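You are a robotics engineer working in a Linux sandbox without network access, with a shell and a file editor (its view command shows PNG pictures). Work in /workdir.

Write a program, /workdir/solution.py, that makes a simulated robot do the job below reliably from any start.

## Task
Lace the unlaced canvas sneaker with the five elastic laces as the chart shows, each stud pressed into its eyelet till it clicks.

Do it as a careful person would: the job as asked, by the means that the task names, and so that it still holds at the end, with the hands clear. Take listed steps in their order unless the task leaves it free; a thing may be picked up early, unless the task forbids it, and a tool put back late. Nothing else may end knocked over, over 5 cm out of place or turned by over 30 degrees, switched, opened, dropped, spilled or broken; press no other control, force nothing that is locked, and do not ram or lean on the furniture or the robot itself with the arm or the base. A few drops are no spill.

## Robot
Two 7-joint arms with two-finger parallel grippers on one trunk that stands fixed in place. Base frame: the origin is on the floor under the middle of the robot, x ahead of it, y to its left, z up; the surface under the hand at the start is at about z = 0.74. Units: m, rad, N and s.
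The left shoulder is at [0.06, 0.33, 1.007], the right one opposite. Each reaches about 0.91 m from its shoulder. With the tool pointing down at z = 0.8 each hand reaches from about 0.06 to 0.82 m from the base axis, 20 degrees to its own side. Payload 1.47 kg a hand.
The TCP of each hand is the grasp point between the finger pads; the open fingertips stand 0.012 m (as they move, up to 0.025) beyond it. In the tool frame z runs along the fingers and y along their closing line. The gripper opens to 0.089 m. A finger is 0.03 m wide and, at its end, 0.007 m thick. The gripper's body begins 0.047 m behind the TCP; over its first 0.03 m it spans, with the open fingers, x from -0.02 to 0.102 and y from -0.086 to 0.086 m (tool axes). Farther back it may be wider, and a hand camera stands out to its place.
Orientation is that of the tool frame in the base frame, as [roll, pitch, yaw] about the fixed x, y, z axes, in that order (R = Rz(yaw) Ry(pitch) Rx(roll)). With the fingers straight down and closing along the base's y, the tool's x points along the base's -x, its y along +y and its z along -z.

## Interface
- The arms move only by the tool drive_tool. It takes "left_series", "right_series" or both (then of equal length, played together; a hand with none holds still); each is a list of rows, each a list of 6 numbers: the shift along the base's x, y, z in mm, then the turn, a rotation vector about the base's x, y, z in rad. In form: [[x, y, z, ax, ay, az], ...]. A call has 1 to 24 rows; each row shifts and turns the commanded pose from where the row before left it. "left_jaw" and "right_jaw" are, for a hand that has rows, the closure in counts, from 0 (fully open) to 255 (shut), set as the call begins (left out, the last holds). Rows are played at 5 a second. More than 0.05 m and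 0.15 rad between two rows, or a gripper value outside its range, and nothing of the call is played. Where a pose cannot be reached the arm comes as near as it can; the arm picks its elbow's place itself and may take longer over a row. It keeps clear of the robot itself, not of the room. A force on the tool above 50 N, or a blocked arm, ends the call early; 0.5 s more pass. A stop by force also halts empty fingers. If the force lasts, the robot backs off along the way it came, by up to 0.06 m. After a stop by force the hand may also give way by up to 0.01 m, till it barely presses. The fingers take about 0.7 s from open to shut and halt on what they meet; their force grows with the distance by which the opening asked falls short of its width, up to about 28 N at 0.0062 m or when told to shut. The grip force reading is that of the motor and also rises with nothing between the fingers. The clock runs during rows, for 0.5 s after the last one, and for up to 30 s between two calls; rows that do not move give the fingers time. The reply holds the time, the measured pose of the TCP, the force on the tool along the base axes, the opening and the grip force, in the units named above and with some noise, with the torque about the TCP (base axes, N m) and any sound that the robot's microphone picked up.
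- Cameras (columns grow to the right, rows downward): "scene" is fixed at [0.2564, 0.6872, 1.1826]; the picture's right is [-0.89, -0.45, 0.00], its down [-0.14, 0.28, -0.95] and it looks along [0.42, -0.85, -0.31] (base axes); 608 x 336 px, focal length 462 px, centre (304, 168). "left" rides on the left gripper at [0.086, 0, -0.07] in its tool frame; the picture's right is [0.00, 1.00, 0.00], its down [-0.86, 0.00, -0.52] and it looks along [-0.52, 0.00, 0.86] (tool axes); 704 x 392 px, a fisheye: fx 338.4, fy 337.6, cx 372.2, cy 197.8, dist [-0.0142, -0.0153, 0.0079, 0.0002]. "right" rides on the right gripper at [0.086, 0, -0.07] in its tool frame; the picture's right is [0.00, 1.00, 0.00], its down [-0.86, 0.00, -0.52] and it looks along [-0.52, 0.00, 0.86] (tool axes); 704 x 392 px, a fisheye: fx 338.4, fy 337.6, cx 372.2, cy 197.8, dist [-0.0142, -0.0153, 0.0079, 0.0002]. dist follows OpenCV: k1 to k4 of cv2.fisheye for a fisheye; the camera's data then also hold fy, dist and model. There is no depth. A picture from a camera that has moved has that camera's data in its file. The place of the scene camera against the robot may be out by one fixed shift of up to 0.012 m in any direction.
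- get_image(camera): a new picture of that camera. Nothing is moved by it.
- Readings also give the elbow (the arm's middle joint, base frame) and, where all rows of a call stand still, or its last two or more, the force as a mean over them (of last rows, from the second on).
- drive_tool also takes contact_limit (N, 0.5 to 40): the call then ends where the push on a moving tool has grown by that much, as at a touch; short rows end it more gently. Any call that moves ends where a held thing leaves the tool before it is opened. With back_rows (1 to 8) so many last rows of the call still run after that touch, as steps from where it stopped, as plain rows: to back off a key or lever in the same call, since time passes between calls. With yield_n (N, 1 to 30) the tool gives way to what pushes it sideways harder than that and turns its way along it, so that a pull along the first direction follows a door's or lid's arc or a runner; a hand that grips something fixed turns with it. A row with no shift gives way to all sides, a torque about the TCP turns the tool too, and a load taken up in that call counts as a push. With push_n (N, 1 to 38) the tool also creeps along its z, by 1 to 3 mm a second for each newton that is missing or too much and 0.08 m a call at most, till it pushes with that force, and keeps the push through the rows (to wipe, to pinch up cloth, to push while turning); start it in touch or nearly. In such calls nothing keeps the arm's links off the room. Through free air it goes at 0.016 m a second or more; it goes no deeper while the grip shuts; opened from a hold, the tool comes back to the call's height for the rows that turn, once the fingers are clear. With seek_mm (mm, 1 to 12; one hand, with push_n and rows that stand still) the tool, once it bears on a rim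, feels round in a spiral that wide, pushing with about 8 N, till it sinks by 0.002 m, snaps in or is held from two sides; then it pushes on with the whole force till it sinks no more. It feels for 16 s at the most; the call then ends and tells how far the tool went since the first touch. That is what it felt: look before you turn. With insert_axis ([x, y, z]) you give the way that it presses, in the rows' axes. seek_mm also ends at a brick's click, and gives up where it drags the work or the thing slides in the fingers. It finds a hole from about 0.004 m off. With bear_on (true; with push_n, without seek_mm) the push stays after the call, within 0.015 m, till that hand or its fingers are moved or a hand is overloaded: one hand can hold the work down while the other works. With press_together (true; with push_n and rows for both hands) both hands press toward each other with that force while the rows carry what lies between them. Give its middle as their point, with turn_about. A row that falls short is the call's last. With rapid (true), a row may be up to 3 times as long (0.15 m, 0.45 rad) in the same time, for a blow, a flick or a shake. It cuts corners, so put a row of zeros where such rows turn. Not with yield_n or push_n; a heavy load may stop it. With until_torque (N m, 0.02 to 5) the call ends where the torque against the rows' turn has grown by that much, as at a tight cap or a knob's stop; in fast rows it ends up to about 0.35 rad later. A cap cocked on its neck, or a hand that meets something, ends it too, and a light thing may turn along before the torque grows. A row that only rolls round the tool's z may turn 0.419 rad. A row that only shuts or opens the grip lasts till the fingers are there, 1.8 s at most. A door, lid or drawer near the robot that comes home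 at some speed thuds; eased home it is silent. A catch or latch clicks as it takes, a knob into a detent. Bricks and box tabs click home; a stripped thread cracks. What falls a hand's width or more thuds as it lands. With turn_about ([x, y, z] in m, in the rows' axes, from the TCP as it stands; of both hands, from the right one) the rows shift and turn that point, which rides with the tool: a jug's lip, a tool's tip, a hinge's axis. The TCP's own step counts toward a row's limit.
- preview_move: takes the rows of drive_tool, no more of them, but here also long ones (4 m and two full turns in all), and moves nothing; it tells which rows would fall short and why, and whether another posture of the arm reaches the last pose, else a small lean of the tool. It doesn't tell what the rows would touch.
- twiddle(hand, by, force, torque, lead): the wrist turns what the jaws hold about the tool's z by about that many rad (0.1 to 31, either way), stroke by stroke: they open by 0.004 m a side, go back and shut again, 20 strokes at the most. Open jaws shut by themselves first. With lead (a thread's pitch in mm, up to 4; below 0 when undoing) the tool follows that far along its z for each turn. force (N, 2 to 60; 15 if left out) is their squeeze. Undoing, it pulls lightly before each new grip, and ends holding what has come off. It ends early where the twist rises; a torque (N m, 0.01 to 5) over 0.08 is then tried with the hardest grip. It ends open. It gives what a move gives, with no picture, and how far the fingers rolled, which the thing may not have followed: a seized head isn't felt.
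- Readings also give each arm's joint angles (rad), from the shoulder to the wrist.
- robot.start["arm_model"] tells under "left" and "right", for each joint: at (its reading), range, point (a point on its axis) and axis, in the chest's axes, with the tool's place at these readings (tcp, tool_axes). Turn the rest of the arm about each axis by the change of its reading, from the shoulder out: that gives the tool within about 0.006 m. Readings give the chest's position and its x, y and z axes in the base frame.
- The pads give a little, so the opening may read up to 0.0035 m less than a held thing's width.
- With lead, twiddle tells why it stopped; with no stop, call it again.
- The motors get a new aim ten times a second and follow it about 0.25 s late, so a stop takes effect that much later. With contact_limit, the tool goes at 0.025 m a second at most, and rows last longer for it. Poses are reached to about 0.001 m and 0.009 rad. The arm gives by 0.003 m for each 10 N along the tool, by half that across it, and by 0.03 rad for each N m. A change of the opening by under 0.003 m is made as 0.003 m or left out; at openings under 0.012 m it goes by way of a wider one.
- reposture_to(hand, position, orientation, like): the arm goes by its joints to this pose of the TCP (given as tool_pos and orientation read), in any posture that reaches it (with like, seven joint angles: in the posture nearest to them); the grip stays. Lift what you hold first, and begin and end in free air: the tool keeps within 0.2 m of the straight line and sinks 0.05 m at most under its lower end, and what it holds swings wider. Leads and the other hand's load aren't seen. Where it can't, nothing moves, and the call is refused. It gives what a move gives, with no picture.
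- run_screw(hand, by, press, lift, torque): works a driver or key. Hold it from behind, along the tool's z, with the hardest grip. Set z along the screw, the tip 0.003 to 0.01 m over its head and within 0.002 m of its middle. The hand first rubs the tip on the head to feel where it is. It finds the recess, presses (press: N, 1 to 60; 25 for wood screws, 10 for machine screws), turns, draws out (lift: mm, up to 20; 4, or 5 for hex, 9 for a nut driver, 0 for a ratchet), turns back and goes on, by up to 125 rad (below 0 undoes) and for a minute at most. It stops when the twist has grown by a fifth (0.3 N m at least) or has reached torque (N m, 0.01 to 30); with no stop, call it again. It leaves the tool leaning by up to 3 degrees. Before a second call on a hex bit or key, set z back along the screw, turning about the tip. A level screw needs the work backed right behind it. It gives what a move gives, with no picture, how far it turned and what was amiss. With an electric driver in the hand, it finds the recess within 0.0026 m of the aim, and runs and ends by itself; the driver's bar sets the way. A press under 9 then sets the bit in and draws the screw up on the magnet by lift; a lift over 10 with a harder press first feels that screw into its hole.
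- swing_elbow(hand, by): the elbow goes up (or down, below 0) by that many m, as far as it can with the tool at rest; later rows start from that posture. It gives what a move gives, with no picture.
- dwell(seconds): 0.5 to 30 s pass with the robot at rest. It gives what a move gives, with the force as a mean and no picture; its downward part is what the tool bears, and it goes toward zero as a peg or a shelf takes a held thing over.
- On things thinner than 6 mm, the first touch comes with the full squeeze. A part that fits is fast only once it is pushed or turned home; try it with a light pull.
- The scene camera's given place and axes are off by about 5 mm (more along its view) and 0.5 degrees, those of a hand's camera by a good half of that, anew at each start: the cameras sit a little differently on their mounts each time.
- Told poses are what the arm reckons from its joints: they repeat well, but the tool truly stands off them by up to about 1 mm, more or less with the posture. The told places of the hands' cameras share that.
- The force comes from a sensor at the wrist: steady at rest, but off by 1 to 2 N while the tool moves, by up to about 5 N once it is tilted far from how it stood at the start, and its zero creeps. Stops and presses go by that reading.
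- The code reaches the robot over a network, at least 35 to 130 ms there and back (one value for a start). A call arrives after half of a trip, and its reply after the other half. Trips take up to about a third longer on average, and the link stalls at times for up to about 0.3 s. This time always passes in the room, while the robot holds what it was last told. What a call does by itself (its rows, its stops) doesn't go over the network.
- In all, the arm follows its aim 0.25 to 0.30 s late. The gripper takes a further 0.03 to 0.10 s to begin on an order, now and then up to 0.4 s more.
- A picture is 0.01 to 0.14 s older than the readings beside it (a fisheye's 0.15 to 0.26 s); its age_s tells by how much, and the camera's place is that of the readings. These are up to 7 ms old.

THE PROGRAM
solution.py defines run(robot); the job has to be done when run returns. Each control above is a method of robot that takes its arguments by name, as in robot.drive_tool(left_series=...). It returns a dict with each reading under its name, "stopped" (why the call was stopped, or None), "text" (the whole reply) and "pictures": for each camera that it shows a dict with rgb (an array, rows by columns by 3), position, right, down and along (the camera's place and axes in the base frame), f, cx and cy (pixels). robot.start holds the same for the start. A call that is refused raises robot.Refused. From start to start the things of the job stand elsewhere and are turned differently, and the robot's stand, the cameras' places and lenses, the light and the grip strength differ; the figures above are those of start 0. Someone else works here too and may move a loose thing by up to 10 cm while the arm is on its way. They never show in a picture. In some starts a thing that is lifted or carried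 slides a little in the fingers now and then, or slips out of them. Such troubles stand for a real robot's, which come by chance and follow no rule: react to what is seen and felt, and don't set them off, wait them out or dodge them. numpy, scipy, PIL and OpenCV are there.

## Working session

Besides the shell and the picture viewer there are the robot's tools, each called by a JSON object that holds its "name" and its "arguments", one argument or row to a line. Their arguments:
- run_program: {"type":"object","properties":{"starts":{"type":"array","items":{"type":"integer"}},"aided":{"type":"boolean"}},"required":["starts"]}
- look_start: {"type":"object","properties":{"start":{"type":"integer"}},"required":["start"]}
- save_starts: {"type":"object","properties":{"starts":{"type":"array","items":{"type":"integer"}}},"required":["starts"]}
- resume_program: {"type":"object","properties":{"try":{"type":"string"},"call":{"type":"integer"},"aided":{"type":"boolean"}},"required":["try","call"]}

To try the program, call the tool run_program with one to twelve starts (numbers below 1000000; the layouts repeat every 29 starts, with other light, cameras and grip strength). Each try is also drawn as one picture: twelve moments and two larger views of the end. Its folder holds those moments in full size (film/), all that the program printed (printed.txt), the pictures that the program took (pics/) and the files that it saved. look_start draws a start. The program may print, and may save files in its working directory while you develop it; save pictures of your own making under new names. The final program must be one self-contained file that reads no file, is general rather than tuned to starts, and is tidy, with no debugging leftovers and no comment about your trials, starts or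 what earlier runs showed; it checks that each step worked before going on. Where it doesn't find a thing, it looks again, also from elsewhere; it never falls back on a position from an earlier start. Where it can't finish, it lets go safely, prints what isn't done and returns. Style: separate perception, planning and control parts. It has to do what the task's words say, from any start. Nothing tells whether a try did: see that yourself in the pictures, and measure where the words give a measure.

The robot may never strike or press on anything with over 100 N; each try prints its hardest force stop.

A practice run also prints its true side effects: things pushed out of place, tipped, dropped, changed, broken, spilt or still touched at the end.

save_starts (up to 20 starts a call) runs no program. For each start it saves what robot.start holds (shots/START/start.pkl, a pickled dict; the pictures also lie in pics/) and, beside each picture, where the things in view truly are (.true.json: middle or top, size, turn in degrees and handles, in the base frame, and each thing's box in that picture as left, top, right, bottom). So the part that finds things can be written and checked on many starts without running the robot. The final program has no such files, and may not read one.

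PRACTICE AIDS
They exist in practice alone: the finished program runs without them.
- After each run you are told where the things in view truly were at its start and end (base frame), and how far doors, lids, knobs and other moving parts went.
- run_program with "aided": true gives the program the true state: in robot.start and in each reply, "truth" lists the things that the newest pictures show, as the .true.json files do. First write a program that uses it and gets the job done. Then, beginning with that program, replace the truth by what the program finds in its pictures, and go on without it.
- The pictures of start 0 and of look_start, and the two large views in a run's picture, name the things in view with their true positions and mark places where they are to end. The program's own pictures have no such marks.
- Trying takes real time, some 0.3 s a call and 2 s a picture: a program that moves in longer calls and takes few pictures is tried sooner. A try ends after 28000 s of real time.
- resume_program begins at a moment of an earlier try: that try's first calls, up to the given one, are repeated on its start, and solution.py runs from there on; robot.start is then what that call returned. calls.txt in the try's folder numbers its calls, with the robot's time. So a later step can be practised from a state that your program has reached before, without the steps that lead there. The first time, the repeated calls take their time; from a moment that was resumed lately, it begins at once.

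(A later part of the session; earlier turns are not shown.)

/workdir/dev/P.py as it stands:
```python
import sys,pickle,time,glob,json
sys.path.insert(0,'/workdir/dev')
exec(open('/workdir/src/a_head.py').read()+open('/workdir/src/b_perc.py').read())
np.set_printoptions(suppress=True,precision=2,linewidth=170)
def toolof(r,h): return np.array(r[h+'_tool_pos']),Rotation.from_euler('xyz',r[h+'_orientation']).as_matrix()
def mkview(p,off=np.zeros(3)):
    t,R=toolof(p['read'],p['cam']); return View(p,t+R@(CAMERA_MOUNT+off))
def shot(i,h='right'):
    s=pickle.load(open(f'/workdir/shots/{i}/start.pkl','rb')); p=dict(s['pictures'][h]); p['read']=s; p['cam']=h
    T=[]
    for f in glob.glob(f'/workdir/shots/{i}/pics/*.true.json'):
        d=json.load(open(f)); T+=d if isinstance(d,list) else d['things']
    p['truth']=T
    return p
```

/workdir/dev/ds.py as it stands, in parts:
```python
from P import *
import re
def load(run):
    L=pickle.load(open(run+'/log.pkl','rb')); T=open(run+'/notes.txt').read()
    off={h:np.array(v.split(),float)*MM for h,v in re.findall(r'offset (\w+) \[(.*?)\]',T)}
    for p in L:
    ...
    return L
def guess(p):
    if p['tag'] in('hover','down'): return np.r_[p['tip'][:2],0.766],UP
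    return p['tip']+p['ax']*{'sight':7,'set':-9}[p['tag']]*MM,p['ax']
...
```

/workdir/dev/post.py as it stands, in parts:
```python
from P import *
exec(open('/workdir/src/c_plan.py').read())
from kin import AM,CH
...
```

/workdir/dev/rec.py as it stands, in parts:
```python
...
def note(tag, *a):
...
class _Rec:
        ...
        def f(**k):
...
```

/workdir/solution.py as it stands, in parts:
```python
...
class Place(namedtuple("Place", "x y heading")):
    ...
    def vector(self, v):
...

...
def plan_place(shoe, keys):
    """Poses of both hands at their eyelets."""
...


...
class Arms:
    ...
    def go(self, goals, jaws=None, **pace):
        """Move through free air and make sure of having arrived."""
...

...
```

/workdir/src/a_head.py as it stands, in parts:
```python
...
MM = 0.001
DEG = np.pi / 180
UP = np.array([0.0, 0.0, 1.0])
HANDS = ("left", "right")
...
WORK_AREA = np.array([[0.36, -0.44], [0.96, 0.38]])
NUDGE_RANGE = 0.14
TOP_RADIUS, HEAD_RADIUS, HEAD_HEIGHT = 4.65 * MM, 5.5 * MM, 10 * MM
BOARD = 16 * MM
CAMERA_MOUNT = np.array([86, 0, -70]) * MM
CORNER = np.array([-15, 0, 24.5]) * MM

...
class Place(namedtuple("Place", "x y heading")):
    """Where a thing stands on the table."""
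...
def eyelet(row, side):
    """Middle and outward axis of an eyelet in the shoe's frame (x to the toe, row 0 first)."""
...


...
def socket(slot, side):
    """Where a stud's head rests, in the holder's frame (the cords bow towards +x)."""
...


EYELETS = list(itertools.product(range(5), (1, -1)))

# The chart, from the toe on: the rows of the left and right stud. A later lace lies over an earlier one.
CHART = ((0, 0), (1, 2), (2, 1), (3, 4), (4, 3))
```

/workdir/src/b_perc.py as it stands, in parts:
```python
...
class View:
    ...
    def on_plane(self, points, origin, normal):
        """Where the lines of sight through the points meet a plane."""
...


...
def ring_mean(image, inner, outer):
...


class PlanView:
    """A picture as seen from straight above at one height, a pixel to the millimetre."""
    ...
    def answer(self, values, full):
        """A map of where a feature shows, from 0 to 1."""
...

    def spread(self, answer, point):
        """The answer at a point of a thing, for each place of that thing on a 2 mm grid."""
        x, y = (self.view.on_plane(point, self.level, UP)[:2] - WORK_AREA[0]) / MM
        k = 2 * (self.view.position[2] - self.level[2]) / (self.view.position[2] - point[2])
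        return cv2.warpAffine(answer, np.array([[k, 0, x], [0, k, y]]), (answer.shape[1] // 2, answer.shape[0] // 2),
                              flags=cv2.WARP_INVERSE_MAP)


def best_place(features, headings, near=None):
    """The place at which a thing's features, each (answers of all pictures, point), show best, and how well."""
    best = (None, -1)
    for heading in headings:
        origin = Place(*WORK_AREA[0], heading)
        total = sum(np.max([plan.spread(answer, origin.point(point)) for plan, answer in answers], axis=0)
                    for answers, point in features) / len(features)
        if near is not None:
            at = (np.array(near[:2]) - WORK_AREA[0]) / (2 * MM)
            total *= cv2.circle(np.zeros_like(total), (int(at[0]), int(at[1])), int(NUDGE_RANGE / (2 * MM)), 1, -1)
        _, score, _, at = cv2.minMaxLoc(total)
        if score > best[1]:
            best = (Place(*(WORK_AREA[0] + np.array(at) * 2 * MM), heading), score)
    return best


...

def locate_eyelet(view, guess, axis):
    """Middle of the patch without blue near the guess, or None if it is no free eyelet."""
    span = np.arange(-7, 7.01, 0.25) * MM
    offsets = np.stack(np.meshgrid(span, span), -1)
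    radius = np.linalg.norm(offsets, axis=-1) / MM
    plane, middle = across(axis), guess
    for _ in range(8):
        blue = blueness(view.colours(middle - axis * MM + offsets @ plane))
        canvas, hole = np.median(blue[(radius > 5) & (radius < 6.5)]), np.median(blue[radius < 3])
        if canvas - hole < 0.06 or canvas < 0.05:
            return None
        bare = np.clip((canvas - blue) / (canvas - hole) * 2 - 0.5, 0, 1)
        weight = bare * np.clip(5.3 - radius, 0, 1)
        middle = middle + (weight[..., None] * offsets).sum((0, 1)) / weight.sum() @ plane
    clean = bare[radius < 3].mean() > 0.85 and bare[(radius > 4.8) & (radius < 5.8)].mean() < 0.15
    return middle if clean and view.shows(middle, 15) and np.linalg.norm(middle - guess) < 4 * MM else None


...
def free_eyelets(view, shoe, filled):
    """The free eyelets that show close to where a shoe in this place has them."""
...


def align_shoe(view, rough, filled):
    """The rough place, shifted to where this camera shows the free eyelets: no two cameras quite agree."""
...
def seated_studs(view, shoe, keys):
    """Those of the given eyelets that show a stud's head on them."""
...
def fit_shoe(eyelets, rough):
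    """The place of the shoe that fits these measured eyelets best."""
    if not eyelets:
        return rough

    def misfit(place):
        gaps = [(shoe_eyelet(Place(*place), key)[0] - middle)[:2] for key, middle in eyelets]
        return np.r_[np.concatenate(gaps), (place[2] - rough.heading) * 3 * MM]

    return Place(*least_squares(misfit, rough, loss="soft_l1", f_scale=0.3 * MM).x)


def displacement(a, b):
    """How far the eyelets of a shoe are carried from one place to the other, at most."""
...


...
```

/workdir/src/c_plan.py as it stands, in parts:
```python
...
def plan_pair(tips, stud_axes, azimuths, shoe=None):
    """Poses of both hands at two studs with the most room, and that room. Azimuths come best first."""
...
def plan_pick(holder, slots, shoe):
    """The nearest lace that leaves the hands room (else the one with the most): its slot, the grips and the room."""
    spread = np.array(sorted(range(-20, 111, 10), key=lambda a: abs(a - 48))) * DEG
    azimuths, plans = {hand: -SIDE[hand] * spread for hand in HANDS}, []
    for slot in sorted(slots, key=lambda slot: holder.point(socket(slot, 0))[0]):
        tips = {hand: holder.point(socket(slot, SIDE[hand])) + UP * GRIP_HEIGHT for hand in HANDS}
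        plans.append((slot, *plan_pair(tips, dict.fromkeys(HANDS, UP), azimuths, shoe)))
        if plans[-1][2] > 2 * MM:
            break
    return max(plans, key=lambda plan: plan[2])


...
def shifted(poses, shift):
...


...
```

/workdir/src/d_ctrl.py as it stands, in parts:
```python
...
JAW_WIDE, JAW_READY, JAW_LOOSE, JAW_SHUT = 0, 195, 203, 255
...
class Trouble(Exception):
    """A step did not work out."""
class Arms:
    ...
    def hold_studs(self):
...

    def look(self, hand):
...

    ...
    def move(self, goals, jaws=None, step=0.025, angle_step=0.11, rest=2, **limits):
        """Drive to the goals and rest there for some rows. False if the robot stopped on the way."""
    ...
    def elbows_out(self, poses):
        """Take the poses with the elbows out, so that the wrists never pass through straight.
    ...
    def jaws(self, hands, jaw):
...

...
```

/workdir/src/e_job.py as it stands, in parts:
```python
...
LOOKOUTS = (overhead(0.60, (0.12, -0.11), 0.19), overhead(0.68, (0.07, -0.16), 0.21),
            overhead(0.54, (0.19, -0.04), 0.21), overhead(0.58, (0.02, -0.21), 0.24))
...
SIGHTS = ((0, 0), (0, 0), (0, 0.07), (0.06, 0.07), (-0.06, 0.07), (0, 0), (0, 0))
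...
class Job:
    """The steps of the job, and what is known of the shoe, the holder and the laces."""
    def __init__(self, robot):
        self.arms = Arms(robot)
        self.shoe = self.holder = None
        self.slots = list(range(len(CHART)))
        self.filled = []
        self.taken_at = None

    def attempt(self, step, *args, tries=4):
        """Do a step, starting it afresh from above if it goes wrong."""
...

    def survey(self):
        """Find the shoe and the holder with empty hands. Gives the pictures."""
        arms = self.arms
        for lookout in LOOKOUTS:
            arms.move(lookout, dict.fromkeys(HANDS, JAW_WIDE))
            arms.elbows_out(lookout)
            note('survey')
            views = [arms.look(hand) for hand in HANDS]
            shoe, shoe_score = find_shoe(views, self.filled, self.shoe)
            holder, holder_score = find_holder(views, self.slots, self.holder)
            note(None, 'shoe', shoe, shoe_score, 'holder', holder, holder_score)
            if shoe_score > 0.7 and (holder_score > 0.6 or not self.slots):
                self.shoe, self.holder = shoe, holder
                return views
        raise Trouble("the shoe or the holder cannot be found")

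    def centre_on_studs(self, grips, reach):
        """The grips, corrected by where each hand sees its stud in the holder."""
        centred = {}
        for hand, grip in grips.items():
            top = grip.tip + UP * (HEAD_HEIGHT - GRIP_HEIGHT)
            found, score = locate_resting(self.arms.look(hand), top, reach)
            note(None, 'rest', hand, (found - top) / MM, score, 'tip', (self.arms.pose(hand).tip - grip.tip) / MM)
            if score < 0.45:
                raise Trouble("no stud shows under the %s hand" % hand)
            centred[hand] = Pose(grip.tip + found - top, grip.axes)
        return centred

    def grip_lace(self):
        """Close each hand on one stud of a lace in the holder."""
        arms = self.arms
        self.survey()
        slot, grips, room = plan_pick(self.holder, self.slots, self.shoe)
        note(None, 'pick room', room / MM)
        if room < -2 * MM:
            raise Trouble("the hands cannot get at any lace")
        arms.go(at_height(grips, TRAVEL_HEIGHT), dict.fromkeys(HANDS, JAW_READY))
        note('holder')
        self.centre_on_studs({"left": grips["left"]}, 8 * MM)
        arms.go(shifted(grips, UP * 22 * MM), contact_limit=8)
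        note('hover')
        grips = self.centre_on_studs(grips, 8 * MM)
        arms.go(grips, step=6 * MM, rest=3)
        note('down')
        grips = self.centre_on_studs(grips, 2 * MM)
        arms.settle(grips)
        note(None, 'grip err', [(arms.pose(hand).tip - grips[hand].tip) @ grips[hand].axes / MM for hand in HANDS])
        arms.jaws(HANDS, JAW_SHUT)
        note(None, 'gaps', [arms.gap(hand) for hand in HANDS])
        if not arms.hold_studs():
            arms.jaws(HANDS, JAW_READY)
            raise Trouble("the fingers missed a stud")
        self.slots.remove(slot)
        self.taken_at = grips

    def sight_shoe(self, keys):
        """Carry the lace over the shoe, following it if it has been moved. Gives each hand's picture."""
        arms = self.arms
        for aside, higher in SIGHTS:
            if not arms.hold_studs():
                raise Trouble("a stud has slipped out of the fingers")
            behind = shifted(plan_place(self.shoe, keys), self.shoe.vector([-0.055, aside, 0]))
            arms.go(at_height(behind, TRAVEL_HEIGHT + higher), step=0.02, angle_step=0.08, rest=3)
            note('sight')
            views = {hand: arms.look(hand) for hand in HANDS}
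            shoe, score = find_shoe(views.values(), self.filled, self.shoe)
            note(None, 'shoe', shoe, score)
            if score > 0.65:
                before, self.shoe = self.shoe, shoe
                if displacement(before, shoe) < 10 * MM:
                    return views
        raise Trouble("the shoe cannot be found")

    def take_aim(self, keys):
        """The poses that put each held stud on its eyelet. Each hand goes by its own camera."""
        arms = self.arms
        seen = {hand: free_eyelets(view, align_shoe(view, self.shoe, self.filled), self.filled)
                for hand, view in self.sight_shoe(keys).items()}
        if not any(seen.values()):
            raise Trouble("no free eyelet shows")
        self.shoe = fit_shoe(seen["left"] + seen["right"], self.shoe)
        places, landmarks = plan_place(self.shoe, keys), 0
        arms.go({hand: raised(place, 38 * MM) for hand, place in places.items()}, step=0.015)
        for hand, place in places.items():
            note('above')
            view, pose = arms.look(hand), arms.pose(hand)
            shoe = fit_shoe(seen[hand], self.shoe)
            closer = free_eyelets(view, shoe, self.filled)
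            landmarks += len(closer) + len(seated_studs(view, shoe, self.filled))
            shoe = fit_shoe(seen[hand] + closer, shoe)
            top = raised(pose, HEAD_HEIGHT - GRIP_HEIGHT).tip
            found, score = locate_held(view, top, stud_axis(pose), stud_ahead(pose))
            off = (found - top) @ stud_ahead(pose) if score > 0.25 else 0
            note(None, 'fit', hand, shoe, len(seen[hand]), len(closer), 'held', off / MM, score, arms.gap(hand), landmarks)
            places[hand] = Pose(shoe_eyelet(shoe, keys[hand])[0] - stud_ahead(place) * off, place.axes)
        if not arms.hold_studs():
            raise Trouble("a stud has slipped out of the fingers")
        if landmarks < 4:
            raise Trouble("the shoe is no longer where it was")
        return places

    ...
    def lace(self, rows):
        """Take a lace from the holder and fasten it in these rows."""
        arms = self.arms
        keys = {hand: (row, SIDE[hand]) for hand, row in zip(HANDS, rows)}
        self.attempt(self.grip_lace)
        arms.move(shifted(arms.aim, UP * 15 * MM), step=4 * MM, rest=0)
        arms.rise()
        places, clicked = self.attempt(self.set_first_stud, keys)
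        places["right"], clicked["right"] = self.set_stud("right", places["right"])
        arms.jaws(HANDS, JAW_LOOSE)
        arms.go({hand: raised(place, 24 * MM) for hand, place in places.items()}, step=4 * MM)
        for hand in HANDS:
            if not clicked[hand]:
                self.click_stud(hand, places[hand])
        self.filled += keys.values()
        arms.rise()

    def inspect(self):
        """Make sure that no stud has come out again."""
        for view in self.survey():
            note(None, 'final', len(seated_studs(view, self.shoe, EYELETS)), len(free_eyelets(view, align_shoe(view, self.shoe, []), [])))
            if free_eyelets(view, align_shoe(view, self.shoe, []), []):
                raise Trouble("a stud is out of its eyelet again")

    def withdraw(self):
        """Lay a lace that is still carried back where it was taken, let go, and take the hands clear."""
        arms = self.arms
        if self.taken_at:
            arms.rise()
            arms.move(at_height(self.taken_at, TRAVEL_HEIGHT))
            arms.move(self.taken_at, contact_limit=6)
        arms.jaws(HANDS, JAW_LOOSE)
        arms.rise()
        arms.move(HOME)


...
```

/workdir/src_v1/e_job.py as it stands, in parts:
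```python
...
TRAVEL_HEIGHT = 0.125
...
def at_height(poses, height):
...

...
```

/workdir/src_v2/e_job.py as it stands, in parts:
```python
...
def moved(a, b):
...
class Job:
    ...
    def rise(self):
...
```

```bash
cd /workdir && python3 - <<'E'
def sub(f,a,b):
    s=open(f).read(); assert s.count(a)==1,(f,a,s.count(a)); open(f,'w').write(s.replace(a,b))
b='src/b_perc.py'
s=open(b).read()
i=s.index('def best_place('); j=s.index('def locate_eyelet(')
s=s[:i]+'''def showing(features, heading):
    """How well a thing's features, each (answers of all pictures, point), show for each of its places on the grid."""
    origin = Place(*WORK_AREA[0], heading)
    return sum(np.max([plan.spread(answer, origin.point(point)) for plan, answer in answers], axis=0)
               for answers, point in features) / len(features)


def grid_cell(place):
    return tuple(int(round(v)) for v in (place[:2] - WORK_AREA[0]) / GRID)


def best_place(scores, headings, near):
    """The place with the highest of the scores (a map for each heading), and that score."""
    best = (None, -1)
    for heading in headings:
        total = scores(heading)
        if near is not None:
            total *= cv2.circle(np.zeros_like(total), grid_cell(near), int(NUDGE_RANGE / GRID), 1, -1)
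        _, score, _, cell = cv2.minMaxLoc(total)
        if score > best[1]:
            best = (Place(*(WORK_AREA[0] + np.array(cell) * GRID), heading), score)
    return best


def find_shoe(views, filled, near=None):
    """Rough place of the shoe, by its free eyelets, the studs in the others and its toe, and a score (0 to 1)."""
    holes, heads, cloth, bare = [], [], [], []
    for plan in (PlanView(view, 66 * MM) for view in views):
        around = ring_mean(plan.blue, 5, 7)
        holes.append(plan.answer((around - ring_mean(plan.blue, 0, 2.5)) * np.clip(around / 0.08, 0, 1), 0.12))
        heads.append(plan.answer(ring_mean(plan.blue, 9, 12) - ring_mean(plan.blue, 0, 4.5), 0.12))
        cloth.append(plan.answer(ring_mean(plan.blue, 0, 3), 0.1))
        bare.append(plan.answer(-ring_mean(plan.blue, 0, 3), 0.1))
    features = [(cloth, np.array([95, 0, 48]) * MM), (cloth, np.array([122, 0, 38]) * MM),
                (bare, np.array([148, 0, 22]) * MM)]
    for key in EYELETS:
        point, axis = eyelet(*key)
        features.append((heads, point + axis * 0.7 * HEAD_HEIGHT) if key in filled else (holes, point))
    return best_place(lambda heading: showing(features, heading), np.arange(-180, 180, 3) * DEG, near)


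def find_holder(views, near=None):
    """Rough place of the holder, by its laces and empty sockets, a score (0 to 1) and the slots with a lace."""
    heads, cords, holes = [], [], []
    for plan in (PlanView(view, BOARD + 5 * MM) for view in views):
        tint = ring_mean(plan.blue, 8, 13) / np.median(plan.blue[plan.seen])
        wooden = np.clip(np.minimum(tint - 0.15, 0.95 - tint) / 0.15, 0, 1)
        disc = cv2.erode(cv2.GaussianBlur(plan.pale, (0, 0), 0.7), cv2.getStructuringElement(cv2.MORPH_ELLIPSE, (6, 6)))
        heads.append(plan.answer(cv2.dilate(disc - ring_mean(plan.pale, 6.5, 9), None) * wooden, 0.25))
        cords.append(plan.answer((ring_mean(plan.pale, 0, 1.5) - ring_mean(plan.pale, 4, 7)) * wooden, 0.4))
        holes.append(plan.answer((ring_mean(plan.pale, 4, 7) - ring_mean(plan.pale, 0, 1.5)) * wooden, 0.35))

    def full_and_empty(slot, heading):
        sockets = [socket(slot, side) for side in (1, -1)]
        lace = [(heads, point + UP * HEAD_HEIGHT) for point in sockets] + [(cords, socket(slot, 0) + CORD_BOW)]
        return showing(lace, heading), showing([(holes, point) for point in sockets], heading)

    place, score = best_place(lambda heading: sum(np.maximum(*full_and_empty(slot, heading)) for slot in SLOTS),
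                              np.arange(-90, 90, 3) * DEG, near)
    column, row = grid_cell(place)
    slots = [slot for slot in SLOTS if np.greater(*full_and_empty(slot, place.heading))[row, column]]
    return place, score / len(SLOTS), slots


'''+s[j:]
s=s.replace('''        """The answer at a point of a thing, for each place of that thing on a 2 mm grid."""
        x, y = (self.view.on_plane(point, self.level, UP)[:2] - WORK_AREA[0]) / MM
        k = 2 * (self.view.position[2] - self.level[2]) / (self.view.position[2] - point[2])
        return cv2.warpAffine(answer, np.array([[k, 0, x], [0, k, y]]), (answer.shape[1] // 2, answer.shape[0] // 2),
                              flags=cv2.WARP_INVERSE_MAP)
''','''        """The answer at a point of a thing, for each place of that thing on the grid."""
        x, y = (self.view.on_plane(point, self.level, UP)[:2] - WORK_AREA[0]) / MM
        k = GRID / MM * (self.view.position[2] - self.level[2]) / (self.view.position[2] - point[2])
        return cv2.warpAffine(answer, np.array([[k, 0, x], [0, k, y]]), grid_cell(WORK_AREA[1]),
                              flags=cv2.WARP_INVERSE_MAP)
''')
open(b,'w').write(s)
a='src/a_head.py'
sub(a,'NUDGE_RANGE = 0.14\n','GRID = 2 * MM\nNUDGE_RANGE = 0.14\n')
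sub(a,'BOARD = 16 * MM\n','BOARD = 16 * MM\nCORD_BOW = np.array([14.5, 0, 2]) * MM\n')
sub(a,'EYELETS = list(itertools.product(range(5), (1, -1)))\n','EYELETS = list(itertools.product(range(5), (1, -1)))\nSLOTS = range(5)\n')
e='src/e_job.py'
sub(e,'''        self.slots = list(range(len(CHART)))
        self.filled = []
''','''        self.filled = []
''')
s=open(e).read()
i=s.index('    def survey('); j=s.index('    def centre_on_studs(')
s=s[:i]+'''    def survey(self):
        """Look for the shoe from one lookout after the other. Yields the pictures of each that shows it."""
        arms = self.arms
        for lookout in LOOKOUTS:
            arms.move(lookout, dict.fromkeys(HANDS, JAW_WIDE))
            arms.elbows_out(lookout)
            note('survey')
            views = [arms.look(hand) for hand in HANDS]
            shoe, score = find_shoe(views, self.filled, self.shoe)
            note(None, 'shoe', shoe, score)
            if score > 0.7:
                self.shoe = shoe
                yield views

    def find_laces(self):
        """Find the shoe and the holder. Gives the slots that hold a lace."""
        for views in self.survey():
            holder, score, slots = find_holder(views, self.holder)
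            note(None, 'holder', holder, score, slots)
            if score > 0.65 and slots:
                self.holder = holder
                return slots
        raise Trouble("the shoe or the next lace cannot be found")

'''+s[j:]
open(e,'w').write(s)
sub(e,'''    def grip_lace(self):
        """Close each hand on one stud of a lace in the holder."""
        arms = self.arms
        self.survey()
        slot, grips, room = plan_pick(self.holder, self.slots, self.shoe)
''','''    def take_lace(self):
        """Lift a lace out of the holder, a stud in each hand."""
        arms, slots = self.arms, self.find_laces()
        grips, room = plan_pick(self.holder, slots, self.shoe)
''')
sub(e,'''        if not arms.hold_studs():
            arms.jaws(HANDS, JAW_READY)
            raise Trouble("the fingers missed a stud")
        self.slots.remove(slot)
        self.taken_at = grips
''','''        if arms.hold_studs():
            arms.move(shifted(arms.aim, UP * 15 * MM), step=4 * MM, rest=1)
        if not arms.hold_studs():
            arms.move(grips, contact_limit=6)
            arms.jaws(HANDS, JAW_READY)
            raise Trouble("the fingers have no hold of a stud")
        self.taken_at = grips
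        arms.rise()
''')
sub(e,'''        self.attempt(self.grip_lace)
        arms.move(shifted(arms.aim, UP * 15 * MM), step=4 * MM, rest=0)
        arms.rise()
''','''        self.attempt(self.take_lace)
''')
s=open(e).read()
i=s.index('    def inspect('); j=s.index('    def withdraw(')
s=s[:i]+'''    def inspect(self):
        """Make sure that the shoe shows a stud in every eyelet."""
        for views in self.survey():
            note(None, 'final', [len(seated_studs(view, self.shoe, EYELETS)) for view in views])
            if not any(free_eyelets(view, align_shoe(view, self.shoe, []), []) for view in views):
                return
        raise Trouble("the shoe does not show a stud in every eyelet")

'''+s[j:]
open(e,'w').write(s)
c='src/c_plan.py'
sub(c,'''(else the one with the most): its slot, the grips and the room."""''','''(else the one with the most): the grips on it and that room."""''')
sub(c,'''        plans.append((slot, *plan_pair(tips, dict.fromkeys(HANDS, UP), azimuths, shoe)))
        if plans[-1][2] > 2 * MM:
            break
    return max(plans, key=lambda plan: plan[2])''','''        grips, room = plan_pair(tips, dict.fromkeys(HANDS, UP), azimuths, shoe)
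        plans.append((grips, room))
        if room > 2 * MM:
            break
    return max(plans, key=lambda plan: plan[1])''')
E
./build.sh; cd dev; cat > t6.py <<'E'
from ds import *
for run in sorted(glob.glob('../runs/02[345]*')):
    L=load(run); S=[i for i,p in enumerate(L) if p['tag']=='survey' and p['cam']=='left']; near=None; out=[]; t=time.time()
    for k,i in enumerate(S[:6]):
        h,sc,sl=find_holder([L[i]['view'],L[i+1]['view']],near); 
        if near is None: first=h
        near=h; out.append('%.2f(%.0f)%s'%(sc,1000*displacement(first,h),'' if sl==list(range(k,5)) else sl))
    print(run[-3:],*out,'%.1f'%((time.time()-t)/len(S)))
E
python3 t6.py
```

```text
101 0.95(0) 0.95(2) 0.95(2) 0.96(3)[3] 0.95(3)[] 0.96(3) 1.0
102 0.95(0) 0.93(0) 0.96(2) 0.95(2) 0.94(0) 0.96(2) 1.1
103 0.88(0) 0.87(0) 0.86(0) 0.87(0) 0.87(0) 0.88(0) 1.0
104 0.94(0)[1, 2, 3, 4] 0.94(4) 0.92(4) 0.92(4) 0.91(6) 0.93(7) 1.0
105 0.97(0)[] 0.92(2)[4] 0.92(2)[] 0.93(3) 0.95(3) 0.96(3) 1.0
106 0.96(0) 0.96(3)[] 0.96(0) 0.97(0) 0.96(0) 0.98(2) 1.0
107 0.95(0) 0.94(2) 0.94(2) 0.94(2) 0.95(2) 0.95(3) 1.0
108 0.94(0) 0.94(0) 0.97(4)[] 0.94(4)[] 0.92(3) 0.93(3) 1.0
109 0.96(0)[] 0.92(3) 0.93(3) 0.93(3) 0.95(2) 0.97(2) 0.9
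110 0.94(0) 0.89(7)[1, 2] 0.92(7)[2] 0.93(2) 0.95(2) 0.96(2) 1.0
111 0.94(0)[1, 2, 3, 4] 0.9
112 0.89(0) 0.86(0) 0.85(0) 0.9
111 0.93(0)[3, 4] 0.94(6)[1] 0.96(6)[] 0.96(6)[] 0.94(6)[] 0.88(7) 0.8
112 0.89(0) 0.88(0) 0.85(0) 0.84(2) 0.86(2) 0.89(2) 0.9
113 0.95(0) 0.94(0) 0.94(0) 0.95(7)[] 0.94(7)[] 0.93(2) 0.9
114 0.92(0)[1, 2, 3, 4] 0.91(4) 0.91(4) 0.95(4) 0.95(4) 0.96(6) 0.9
115 0.95(0) 0.93(4) 0.93(4) 0.93(6) 0.93(6) 0.89(7) 0.9
116 0.96(0) 0.94(2)[1, 2] 0.91(2) 0.94(2) 0.94(2) 0.94(2) 1.0
117 0.97(0) 0.96(0) 0.96(0) 0.97(0) 0.97(0) 0.95(2) 1.0
118 0.94(0) 0.92(0) 0.88(2) 0.91(2) 0.94(2) 0.98(2) 1.0
119 0.94(0)[] 0.96(6) 0.95(6) 0.95(6) 0.94(4) 1.0
120 0.94(0)[] 0.94(2)[] 0.95(3) 0.96(3) 0.97(3) 0.97(3) 1.2
121 0.96(0) 0.95(0) 0.96(0) 0.94(2) 0.96(2) 0.94(2) 1.1
122 0.94(0) 0.92(3) 0.92(3) 0.94(2) 0.95(2) 0.96(2) 1.0
119 0.94(0) 0.94(0) 0.95(0) 0.95(0) 0.94(0) 0.94(0) 1.0
123 0.93(0)[] 0.90(7) 0.94(4) 0.94(4) 0.97(4) 0.98(4) 1.0
124 0.97(0)[] 0.97(0)[] 0.96(0)[] 0.96(0)[] 0.95(3) 0.97(0) 0.8
125 0.94(0)[] 0.91(3) 0.94(4) 0.93(4) 0.94(4) 0.97(4) 0.9
126 0.94(0) 0.91(2) 0.90(3) 0.92(3) 0.94(3) 0.96(2) 0.8
127 0.97(0) 0.98(0) 0.98(0) 0.97(0) 0.97(0) 0.98(0) 0.9
128 0.94(0)[2, 3, 4] 0.93(2) 0.95(4) 0.95(2) 0.94(2) 0.94(2) 0.9
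129 0.97(0)[] 0.90(4) 0.91(3)[2, 4] 0.94(3)[4] 0.96(3) 0.99(3) 1.0
130 0.95(0)[0, 1, 2, 3] 0.94(3)[] 0.94(4)[] 0.97(2)[] 0.97(2)[] 0.96(2) 0.9
131 0.96(0) 0.96(0) 0.96(0) 0.95(0) 0.96(0) 0.96(0) 0.9
132 0.86(0) 0.89(0) 0.88(0) 0.90(2) 0.90(2) 0.91(2) 0.9
133 0.92(0)[0, 1, 2, 3] 0.91(2)[1] 0.94(2)[] 0.93(2)[] 0.96(2)[] 0.95(3) 0.9
```

```bash
cd /workdir && python3 - <<'E'
def sub(f,a,b):
    s=open(f).read(); assert s.count(a)==1,(f,a,s.count(a)); open(f,'w').write(s.replace(a,b))
b='src/b_perc.py'
sub(b,'''    def full_and_empty(slot, heading):
        sockets = [socket(slot, side) for side in (1, -1)]
        lace = [(heads, point + UP * HEAD_HEIGHT) for point in sockets] + [(cords, socket(slot, 0) + CORD_BOW)]
        return showing(lace, heading), showing([(holes, point) for point in sockets], heading)

    place, score = best_place(lambda heading: sum(np.maximum(*full_and_empty(slot, heading)) for slot in SLOTS),
                              np.arange(-90, 90, 3) * DEG, near)
    column, row = grid_cell(place)
    slots = [slot for slot in SLOTS if np.greater(*full_and_empty(slot, place.heading))[row, column]]
    return place, score / len(SLOTS), slots
''','''    def full(slot, heading):
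        studs = [(heads, socket(slot, side) + UP * HEAD_HEIGHT) for side in (1, -1)]
        return showing(studs + [(cords, socket(slot, 0) + CORD_BOW)], heading)

    def either(slot, heading):
        empty = showing([(holes, socket(slot, side)) for side in (1, -1)], heading)
        return np.maximum(full(slot, heading), 0.6 * empty)

    place, score = best_place(lambda heading: sum(either(slot, heading) for slot in SLOTS) / len(SLOTS),
                              np.arange(-90, 90, 3) * DEG, near)
    column, row = grid_cell(place)
    DBG[:] = [full(slot, place.heading)[row, column] for slot in SLOTS]
    return place, score, [slot for slot in SLOTS if full(slot, place.heading)[row, column] > 0.5]
''')
E
cd dev; cat > t6.py <<'E'
import P
from ds import *
P.DBG=DBG=[]
F=[];E=[];SC=[[] for _ in range(6)]
for run in sorted(glob.glob('../runs/02[345]*')):
    L=load(run); S=[i for i,p in enumerate(L) if p['tag']=='survey' and p['cam']=='left']; near=None; out=[]; t=time.time()
    for k,i in enumerate(S[:6]):
        h,sc,sl=find_holder([L[i]['view'],L[i+1]['view']],near); 
        if near is None: first=h
        near=h; F+=DBG[k:]; E+=DBG[:k]; SC[k].append(sc)
        if sl!=list(range(k,5)) or displacement(first,h)>.007: print(run[-3:],k,'%.2f(%.0f)%s'%(sc,1000*displacement(first,h),sl),np.array(DBG))
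print(np.percentile(F,[0,1,5,50]),np.percentile(E,[50,95,99,100]),[round(float(min(s)),2) for s in SC])
E
python3 t6.py
```

```text
111 3 0.69(7)[3, 4] [0.24 0.19 0.2  0.87 0.88]
111 4 0.62(7)[4] [0.29 0.22 0.21 0.27 0.87]
111 5 0.53(9)[] [0.21 0.29 0.25 0.36 0.31]
115 5 0.53(7)[] [0.2  0.15 0.11 0.23 0.25]
[0.59 0.76 0.84 0.94] [0.19 0.31 0.36 0.45] [0.86, 0.8, 0.71, 0.65, 0.58, 0.53]
```

```bash
cd /workdir && sed -i '/DBG\[:\]/d' src/b_perc.py && sed -i 's/if score > 0.65 and slots:/if score > 0.5 and slots:/' src/e_job.py && cat > dev/inj1.py <<'E'

_fl = Job.find_laces; _tl = Job.take_lace; _ta = Job.take_aim; _done = set()
def _find_laces(self):
    slots = _fl(self); k = len(self.filled)//2
    if k not in _done:
        _done.add(k); h = self.holder
        d = [h.vector([0.034, 0, 0]), (0.06, 0.06), (-0.07, 0.03), h.vector([0, 0.052, 0]), (0.012, 0.005)][k]
        self.holder = Place(h.x+d[0], h.y+d[1], h.heading + (0, .2, -.2, 0, 0)[k]); note(None, 'INJECT', d)
    return slots
def _take_lace(self):
    _tl(self); k = len(self.filled)//2; s = self.shoe
    d = [(0.06, -0.07, .25), (0.02, 0.0, 0), (-0.07, 0.07, -.25), (0.02, -0.1, 0), (0, 0.1, 0)][k]
    self.shoe = Place(s.x+d[0], s.y+d[1], s.heading+d[2]); note(None, 'INJECT', d)
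def _take_aim(self, keys):
    r = _ta(self, keys)
    if len(self.filled) == 8: raise Trouble('forced')
    return r
Job.find_laces = _find_laces; Job.take_lace = _take_lace; Job.take_aim = _take_aim
E
./build.sh; cat dev/inj1.py >> solution.py; python3 -c "import solution"
```

```text
(no output)
```

{"name": "run_program", "arguments": {
  "starts": [112,114,130]
}}

```text
start 112: the program ran to its end; ended at 144 s after 120 calls; force stops 0; side effects: none; picture: runs/026_start112/film.png
truly, at the start (base frame, m): elastic lace middle [0.502, 0.041, 0.758]; lace stud middle [0.48, 0.058, 0.757], turned -57.0 degrees; lace stud middle [0.508, 0.014, 0.757], turned -57.0 degrees; elastic lace middle [0.53, 0.06, 0.758]; lace stud middle [0.508, 0.076, 0.757], turned -57.0 degrees; lace stud middle [0.536, 0.032, 0.757], turned -57.0 degrees; elastic lace middle [0.559, 0.078, 0.758]; lace stud middle [0.537, 0.095, 0.757], turned -57.0 degrees; lace stud middle [0.565, 0.051, 0.757], turned -57.0 degrees; elastic lace middle [0.588, 0.096, 0.758]; lace stud middle [0.565, 0.113, 0.757], turned -57.0 degrees; lace stud middle [0.594, 0.069, 0.757], turned -57.0 degrees; elastic lace middle [0.616, 0.115, 0.758]; lace stud middle [0.594, 0.131, 0.757], turned -57.0 degrees; lace stud middle [0.622, 0.088, 0.757], turned -57.0 degrees; unlaced canvas sneaker middle [0.664, -0.146, 0.781], turned -76.0 degrees
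truly, at the end (base frame, m): elastic lace middle [0.502, 0.041, 0.758]; lace stud middle [0.48, 0.058, 0.757], turned -57.0 degrees; lace stud middle [0.508, 0.014, 0.757], turned -57.0 degrees; elastic lace middle [0.515, 0.05, 0.759]; lace stud middle [0.509, 0.077, 0.757], turned -63.0 degrees; lace stud middle [0.537, 0.033, 0.757], turned -44.0 degrees; elastic lace middle [0.559, 0.078, 0.758]; lace stud middle [0.537, 0.095, 0.757], turned -57.0 degrees; lace stud middle [0.565, 0.051, 0.757], turned -57.0 degrees; elastic lace middle [0.588, 0.096, 0.758]; lace stud middle [0.565, 0.113, 0.757], turned -57.0 degrees; lace stud middle [0.594, 0.069, 0.757], turned -57.0 degrees; elastic lace middle [0.616, 0.115, 0.758]; lace stud middle [0.594, 0.131, 0.757], turned -57.0 degrees; lace stud middle [0.622, 0.088, 0.757], turned -57.0 degrees; lace holder middle [0.556, 0.076, 0.748], turned -57.0 degrees
Not done: the shoe cannot be found. 0 of 5 laces were fastened.

start 114: the program ran to its end; ended at 462 s after 347 calls; force stops 0; side effects: none; picture: runs/026_start114/film.png
truly, at the start (base frame, m): elastic lace middle [0.657, -0.006, 0.758]; lace stud middle [0.636, 0.012, 0.757], turned -61.0 degrees; lace stud middle [0.661, -0.033, 0.757], turned -61.0 degrees; elastic lace middle [0.687, 0.011, 0.758]; lace stud middle [0.666, 0.029, 0.757], turned -61.0 degrees; lace stud middle [0.691, -0.017, 0.757], turned -61.0 degrees; elastic lace middle [0.717, 0.027, 0.758]; lace stud middle [0.696, 0.045, 0.757], turned -61.0 degrees; lace stud middle [0.721, 0.0, 0.757], turned -61.0 degrees; elastic lace middle [0.747, 0.044, 0.758]; lace stud middle [0.725, 0.062, 0.757], turned -61.0 degrees; lace stud middle [0.751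, 0.016, 0.757], turned -61.0 degrees; elastic lace middle [0.776, 0.06, 0.758]; lace stud middle [0.755, 0.078, 0.757], turned -61.0 degrees; lace stud middle [0.78, 0.033, 0.757], turned -61.0 degrees
truly, at the end (base frame, m): elastic lace middle [0.715, -0.146, 0.799]; lace stud middle [0.72, -0.119, 0.803], turned -38.0 degrees; lace stud middle [0.709, -0.172, 0.806], turned -27.0 degrees; elastic lace middle [0.745, -0.142, 0.798]; lace stud middle [0.74, -0.116, 0.8], turned -27.0 degrees; lace stud middle [0.747, -0.166, 0.8], turned -38.0 degrees; elastic lace middle [0.715, -0.145, 0.802]; lace stud middle [0.701, -0.121, 0.806], turned -37.0 degrees; lace stud middle [0.728, -0.169, 0.803], turned -37.0 degrees; elastic lace middle [0.677, -0.152, 0.805]; lace stud middle [0.682, -0.124, 0.809], turned -38.0 degrees; lace stud middle [0.67, -0.177, 0.812], turned -49.0 degrees; elastic lace middle [0.776, 0.061, 0.758]; lace stud middle [0.754, 0.078, 0.757], turned -61.0 degrees; lace stud middle [0.781, 0.033, 0.757], turned -60.0 degrees; unlaced canvas sneaker middle [0.684, -0.148, 0.781], turned -82.0 degrees
Not done: forced. 4 of 5 laces were fastened.

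start 130: the program ran to its end; ended at 467 s after 343 calls; force stops 0; side effects: none; picture: runs/026_start130/film.png
truly, at the start (base frame, m): elastic lace middle [0.597, 0.121, 0.758]; lace stud middle [0.587, 0.147, 0.757], turned -89.0 degrees; lace stud middle [0.588, 0.095, 0.757], turned -89.0 degrees; elastic lace middle [0.631, 0.122, 0.758]; lace stud middle [0.621, 0.147, 0.757], turned -89.0 degrees; lace stud middle [0.622, 0.095, 0.757], turned -89.0 degrees; elastic lace middle [0.665, 0.122, 0.758]; lace stud middle [0.655, 0.148, 0.757], turned -89.0 degrees; lace stud middle [0.656, 0.096, 0.757], turned -89.0 degrees; elastic lace middle [0.699, 0.123, 0.758]; lace stud middle [0.689, 0.148, 0.757], turned -89.0 degrees; lace stud middle [0.69, 0.096, 0.757], turned -89.0 degrees; elastic lace middle [0.733, 0.123, 0.758]; lace stud middle [0.723, 0.149, 0.757], turned -89.0 degrees; lace stud middle [0.724, 0.097, 0.757], turned -89.0 degrees; unlaced canvas sneaker middle [0.67, -0.046, 0.781], turned -91.0 degrees
truly, at the end (base frame, m): elastic lace middle [0.701, -0.049, 0.799]; lace stud middle [0.711, -0.023, 0.803], turned -56.0 degrees; lace stud middle [0.691, -0.074, 0.807], turned -65.0 degrees; elastic lace middle [0.732, -0.05, 0.798]; lace stud middle [0.73, -0.023, 0.8], turned -45.0 degrees; lace stud middle [0.73, -0.074, 0.8], turned -65.0 degrees; elastic lace middle [0.706, -0.047, 0.8]; lace stud middle [0.692, -0.022, 0.806], turned -45.0 degrees; lace stud middle [0.71, -0.074, 0.804], turned -56.0 degrees; elastic lace middle [0.663, -0.048, 0.805]; lace stud middle [0.672, -0.022, 0.809], turned -44.0 degrees; lace stud middle [0.652, -0.073, 0.812], turned -56.0 degrees; elastic lace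 middle [0.713, 0.124, 0.759]; lace stud middle [0.722, 0.15, 0.757], turned -88.0 degrees; lace stud middle [0.723, 0.098, 0.757], turned -90.0 degrees; lace holder middle [0.661, 0.122, 0.748], turned -89.0 degrees
Not done: forced. 4 of 5 laces were fastened.
```

```bash
cd /workdir && for s in 112 114 130; do echo == $s; grep -E "INJECT|TROUBLE|GAVE|shoe \(|holder \(|call .*stopped" runs/026_start$s/notes.txt | cut -c1-120 | head -$([ $s = 112 ] && echo 24 || echo 45); done
```

```text
== 112
  20.2 shoe (0.6640 -0.1460 12.0) 0.96
  20.2 holder (0.5580 0.0780 33.0) 0.89 [0 1 2 3 4]
  20.2 INJECT [0.03 0.02 0.00]
  41.0 INJECT [0.06 -0.07 0.25]
  45.7 shoe (0.6660 -0.1460 12.0) 0.61
  48.1 shoe (0.6660 -0.1460 12.0) 0.60
  51.4 shoe (0.6660 -0.1460 12.0) 0.64
  54.4 shoe (0.6640 -0.1460 12.0) 0.52
  57.8 shoe (0.7460 -0.3180 -6.0) 0.43
  61.1 shoe (0.6660 -0.1480 12.0) 0.60
  63.7 shoe (0.6660 -0.1460 12.0) 0.61
  63.7 TROUBLE the shoe cannot be found
  66.9 shoe (0.6660 -0.1460 12.0) 0.61
  69.3 shoe (0.6660 -0.1460 12.0) 0.61
  72.3 shoe (0.6660 -0.1460 12.0) 0.65
  75.2 shoe (0.6640 -0.1460 12.0) 0.52
  78.7 shoe (0.7460 -0.3180 -6.0) 0.44
  81.9 shoe (0.6660 -0.1460 12.0) 0.61
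  84.4 shoe (0.6660 -0.1460 12.0) 0.61
  84.4 TROUBLE the shoe cannot be found
  88.1 shoe (0.6660 -0.1460 12.0) 0.61
  90.5 shoe (0.6660 -0.1460 12.0) 0.61
  93.7 shoe (0.6660 -0.1460 12.0) 0.64
  96.7 shoe (0.6640 -0.1460 12.0) 0.52
== 114
  19.9 shoe (0.6860 -0.1480 9.0) 0.97
  19.9 holder (0.7160 0.0260 30.0) 0.89 [0 1 2 3 4]
  19.9 INJECT [0.03 0.02 0.00]
  37.2 INJECT [0.06 -0.07 0.25]
  40.7 shoe (0.6860 -0.1480 6.0) 0.70
  43.9 shoe (0.6860 -0.1480 9.0) 0.85
 102.1 shoe (0.6860 -0.1480 9.0) 0.98
 102.1 holder (0.7140 0.0280 30.0) 0.80 [0 2 3 4]
 102.1 INJECT [0.06 0.06]
 107.6 TROUBLE no stud shows under the left hand
 113.5 shoe (0.6860 -0.1480 9.0) 0.98
 113.5 holder (0.7140 0.0280 30.0) 0.83 [0 2 3 4]
 133.5 INJECT [0.0200 0.0000 0]
 136.2 shoe (0.6860 -0.1500 9.0) 0.87
 139.1 shoe (0.6860 -0.1480 9.0) 0.93
 199.2 shoe (0.6860 -0.1480 9.0) 0.98
 199.2 holder (0.7140 0.0280 30.0) 0.76 [2 3 4]
 199.2 INJECT [-0.07 0.03]
 204.0 TROUBLE no stud shows under the left hand
 210.5 shoe (0.6860 -0.1480 9.0) 0.98
 210.5 holder (0.7140 0.0280 30.0) 0.79 [2 3 4]
 226.7 INJECT [-0.07 0.07 -0.25]
 229.4 shoe (0.6860 -0.1480 9.0) 0.98
 232.7 shoe (0.6860 -0.1500 9.0) 0.94
 290.3 shoe (0.6860 -0.1480 9.0) 0.99
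 290.3 holder (0.7140 0.0280 30.0) 0.72 [3 4]
 290.3 INJECT [-0.03 0.05 0.00]
 294.8 TROUBLE no stud shows under the left hand
 301.0 shoe (0.6840 -0.1480 9.0) 0.98
 301.0 holder (0.7140 0.0280 30.0) 0.73 [3 4]
 317.6 INJECT [0.0200 -0.10 0]
 322.1 shoe (0.6860 -0.1500 9.0) 0.98
 325.2 shoe (0.6840 -0.1480 9.0) 0.99
 386.0 shoe (0.6840 -0.1480 9.0) 0.99
 386.0 holder (0.7140 0.0280 30.0) 0.66 [4]
 386.0 INJECT [0.0120 0.0050]
 391.1 TROUBLE no stud shows under the left hand
 397.7 shoe (0.6840 -0.1480 9.0) 0.99
 397.7 holder (0.7140 0.0280 30.0) 0.65 [4]
 417.8 INJECT [0 0.10 0]
 421.0 shoe (0.6840 -0.1480 9.0) 0.95
 424.2 shoe (0.6840 -0.1480 9.0) 1.00
 427.1 TROUBLE forced
 430.1 shoe (0.6840 -0.1480 9.0) 0.99
 433.0 TROUBLE forced
== 130
  18.4 shoe (0.6700 -0.0480 0.0) 0.94
  18.4 holder (0.6640 0.1220 0.0) 0.95 [0 1 2 3 4]
  18.4 INJECT [0.03 0.00 0.00]
  39.7 INJECT [0.06 -0.07 0.25]
  43.7 shoe (0.6720 -0.0460 -3.0) 0.68
  46.8 shoe (0.6720 -0.0480 0.0) 0.79
 103.5 shoe (0.6700 -0.0460 0.0) 0.97
 103.5 holder (0.6640 0.1220 0.0) 0.88 [0 2 3 4]
 103.5 INJECT [0.06 0.06]
 109.4 TROUBLE no stud shows under the left hand
 115.9 shoe (0.6700 -0.0460 0.0) 0.97
 115.9 holder (0.6640 0.1220 0.0) 0.86 [0 2 3 4]
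 136.9 INJECT [0.0200 0.0000 0]
 140.1 shoe (0.6720 -0.0480 0.0) 0.90
 142.5 shoe (0.6720 -0.0480 0.0) 0.91
 197.2 shoe (0.6700 -0.0460 0.0) 0.97
 197.2 holder (0.6640 0.1220 0.0) 0.79 [2 3 4]
 197.2 INJECT [-0.07 0.03]
 202.8 TROUBLE no stud shows under the left hand
 210.1 shoe (0.6700 -0.0460 0.0) 0.97
 210.1 holder (0.6640 0.1220 0.0) 0.78 [2 3 4]
 230.7 INJECT [-0.07 0.07 -0.25]
 233.5 shoe (0.6700 -0.0460 0.0) 0.97
 236.8 shoe (0.6720 -0.0480 -3.0) 0.92
 295.9 shoe (0.6700 -0.0460 0.0) 0.99
 295.9 holder (0.6620 0.1220 0.0) 0.71 [3 4]
 295.9 INJECT [0.00 0.05 0.00]
 300.9 TROUBLE no stud shows under the left hand
 307.6 shoe (0.6700 -0.0460 0.0) 0.99
 307.6 holder (0.6620 0.1220 0.0) 0.70 [3 4]
 324.7 INJECT [0.0200 -0.10 0]
 328.7 shoe (0.6700 -0.0480 -3.0) 0.89
 331.9 shoe (0.6700 -0.0460 0.0) 0.99
 391.1 shoe (0.6700 -0.0460 0.0) 0.99
 391.1 holder (0.6620 0.1220 0.0) 0.63 [4]
 391.1 INJECT [0.0120 0.0050]
 396.1 TROUBLE no stud shows under the left hand
 402.6 shoe (0.6700 -0.0460 0.0) 0.99
 402.6 holder (0.6620 0.1220 0.0) 0.64 [4]
 422.1 INJECT [0 0.10 0]
 425.5 shoe (0.6700 -0.0460 0.0) 0.97
 428.5 shoe (0.6700 -0.0460 0.0) 0.99
 431.4 TROUBLE forced
 434.5 shoe (0.6700 -0.0480 0.0) 0.99
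 437.4 TROUBLE forced
```

```bash
cd /workdir && python3 - <<'E'
e='src/e_job.py'
s=open(e).read()
i=s.index('    def sight_shoe('); j=s.index('        places, landmarks =')
s=s[:i]+'''    def sight_eyelets(self, keys):
        """Carry the lace over the shoe, following it if it has been moved. Gives the free eyelets each hand sees."""
        arms, expected = self.arms, self.shoe
        for aside, higher in SIGHTS:
            if not arms.hold_studs():
                raise Trouble("a stud has slipped out of the fingers")
            behind = shifted(plan_place(expected, keys), expected.vector([-0.055, aside, 0]))
            arms.go(at_height(behind, TRAVEL_HEIGHT + higher), step=0.02, angle_step=0.08, rest=3)
            note('sight')
            views = {hand: arms.look(hand) for hand in HANDS}
            shoe, score = find_shoe(views.values(), self.filled, self.shoe)
            note(None, 'shoe', shoe, score)
            if score < 0.5:
                continue
            seen = {hand: free_eyelets(view, align_shoe(view, shoe, self.filled), self.filled)
                    for hand, view in views.items()}
            if displacement(expected, shoe) < 10 * MM and all(seen.values()):
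                self.shoe = fit_shoe(seen["left"] + seen["right"], shoe)
                return seen
            expected = shoe
        raise Trouble("the shoe's free eyelets cannot be found")

    def take_aim(self, keys):
        """The poses that put each held stud on its eyelet. Each hand goes by its own camera."""
        arms, seen = self.arms, self.sight_eyelets(keys)
'''+s[j:]
open(e,'w').write(s)
b='src/b_perc.py'
s=open(b).read()
s=s.replace('''    if not eyelets:
        return rough

    def misfit''','''    def misfit''')
open(b,'w').write(s)
E
cat > dev/inj2.py <<'E'

_tl = Job.take_lace; _se = Job.sight_eyelets; _done = set()
def _take_lace(self):
    _tl(self); k = len(self.filled)//2; s = self.shoe
    d = [(0.06, -0.07, .25), (0.07, 0.06, -.2), (0.0, -0.1, 0), (0.08, 0.0, 0.3), (0.06, -0.07, 0)][k]
    self.shoe = Place(s.x+d[0], s.y+d[1], s.heading+d[2]); note(None, 'INJECT', d)
def _sight(self, keys):
    seen = _se(self, keys); k = len(self.filled)//2
    if k not in _done:
        _done.add(k); d = np.array([(0.012, 0, 0), (0.0, 0.03, 0), (-0.019, 0.0, 0), (0.03, -0.04, 0), (0.006, 0.004, 0)][k]); s = self.shoe
        self.shoe = Place(s.x+d[0], s.y+d[1], s.heading); seen = {h: [(key, m+d) for key, m in v] for h, v in seen.items()}; note(None, 'INJECT2', d)
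    return seen
Job.take_lace = _take_lace; Job.sight_eyelets = _sight
E
./build.sh; cat dev/inj2.py >> solution.py; python3 -c "import solution"
```

```text
(no output)
```

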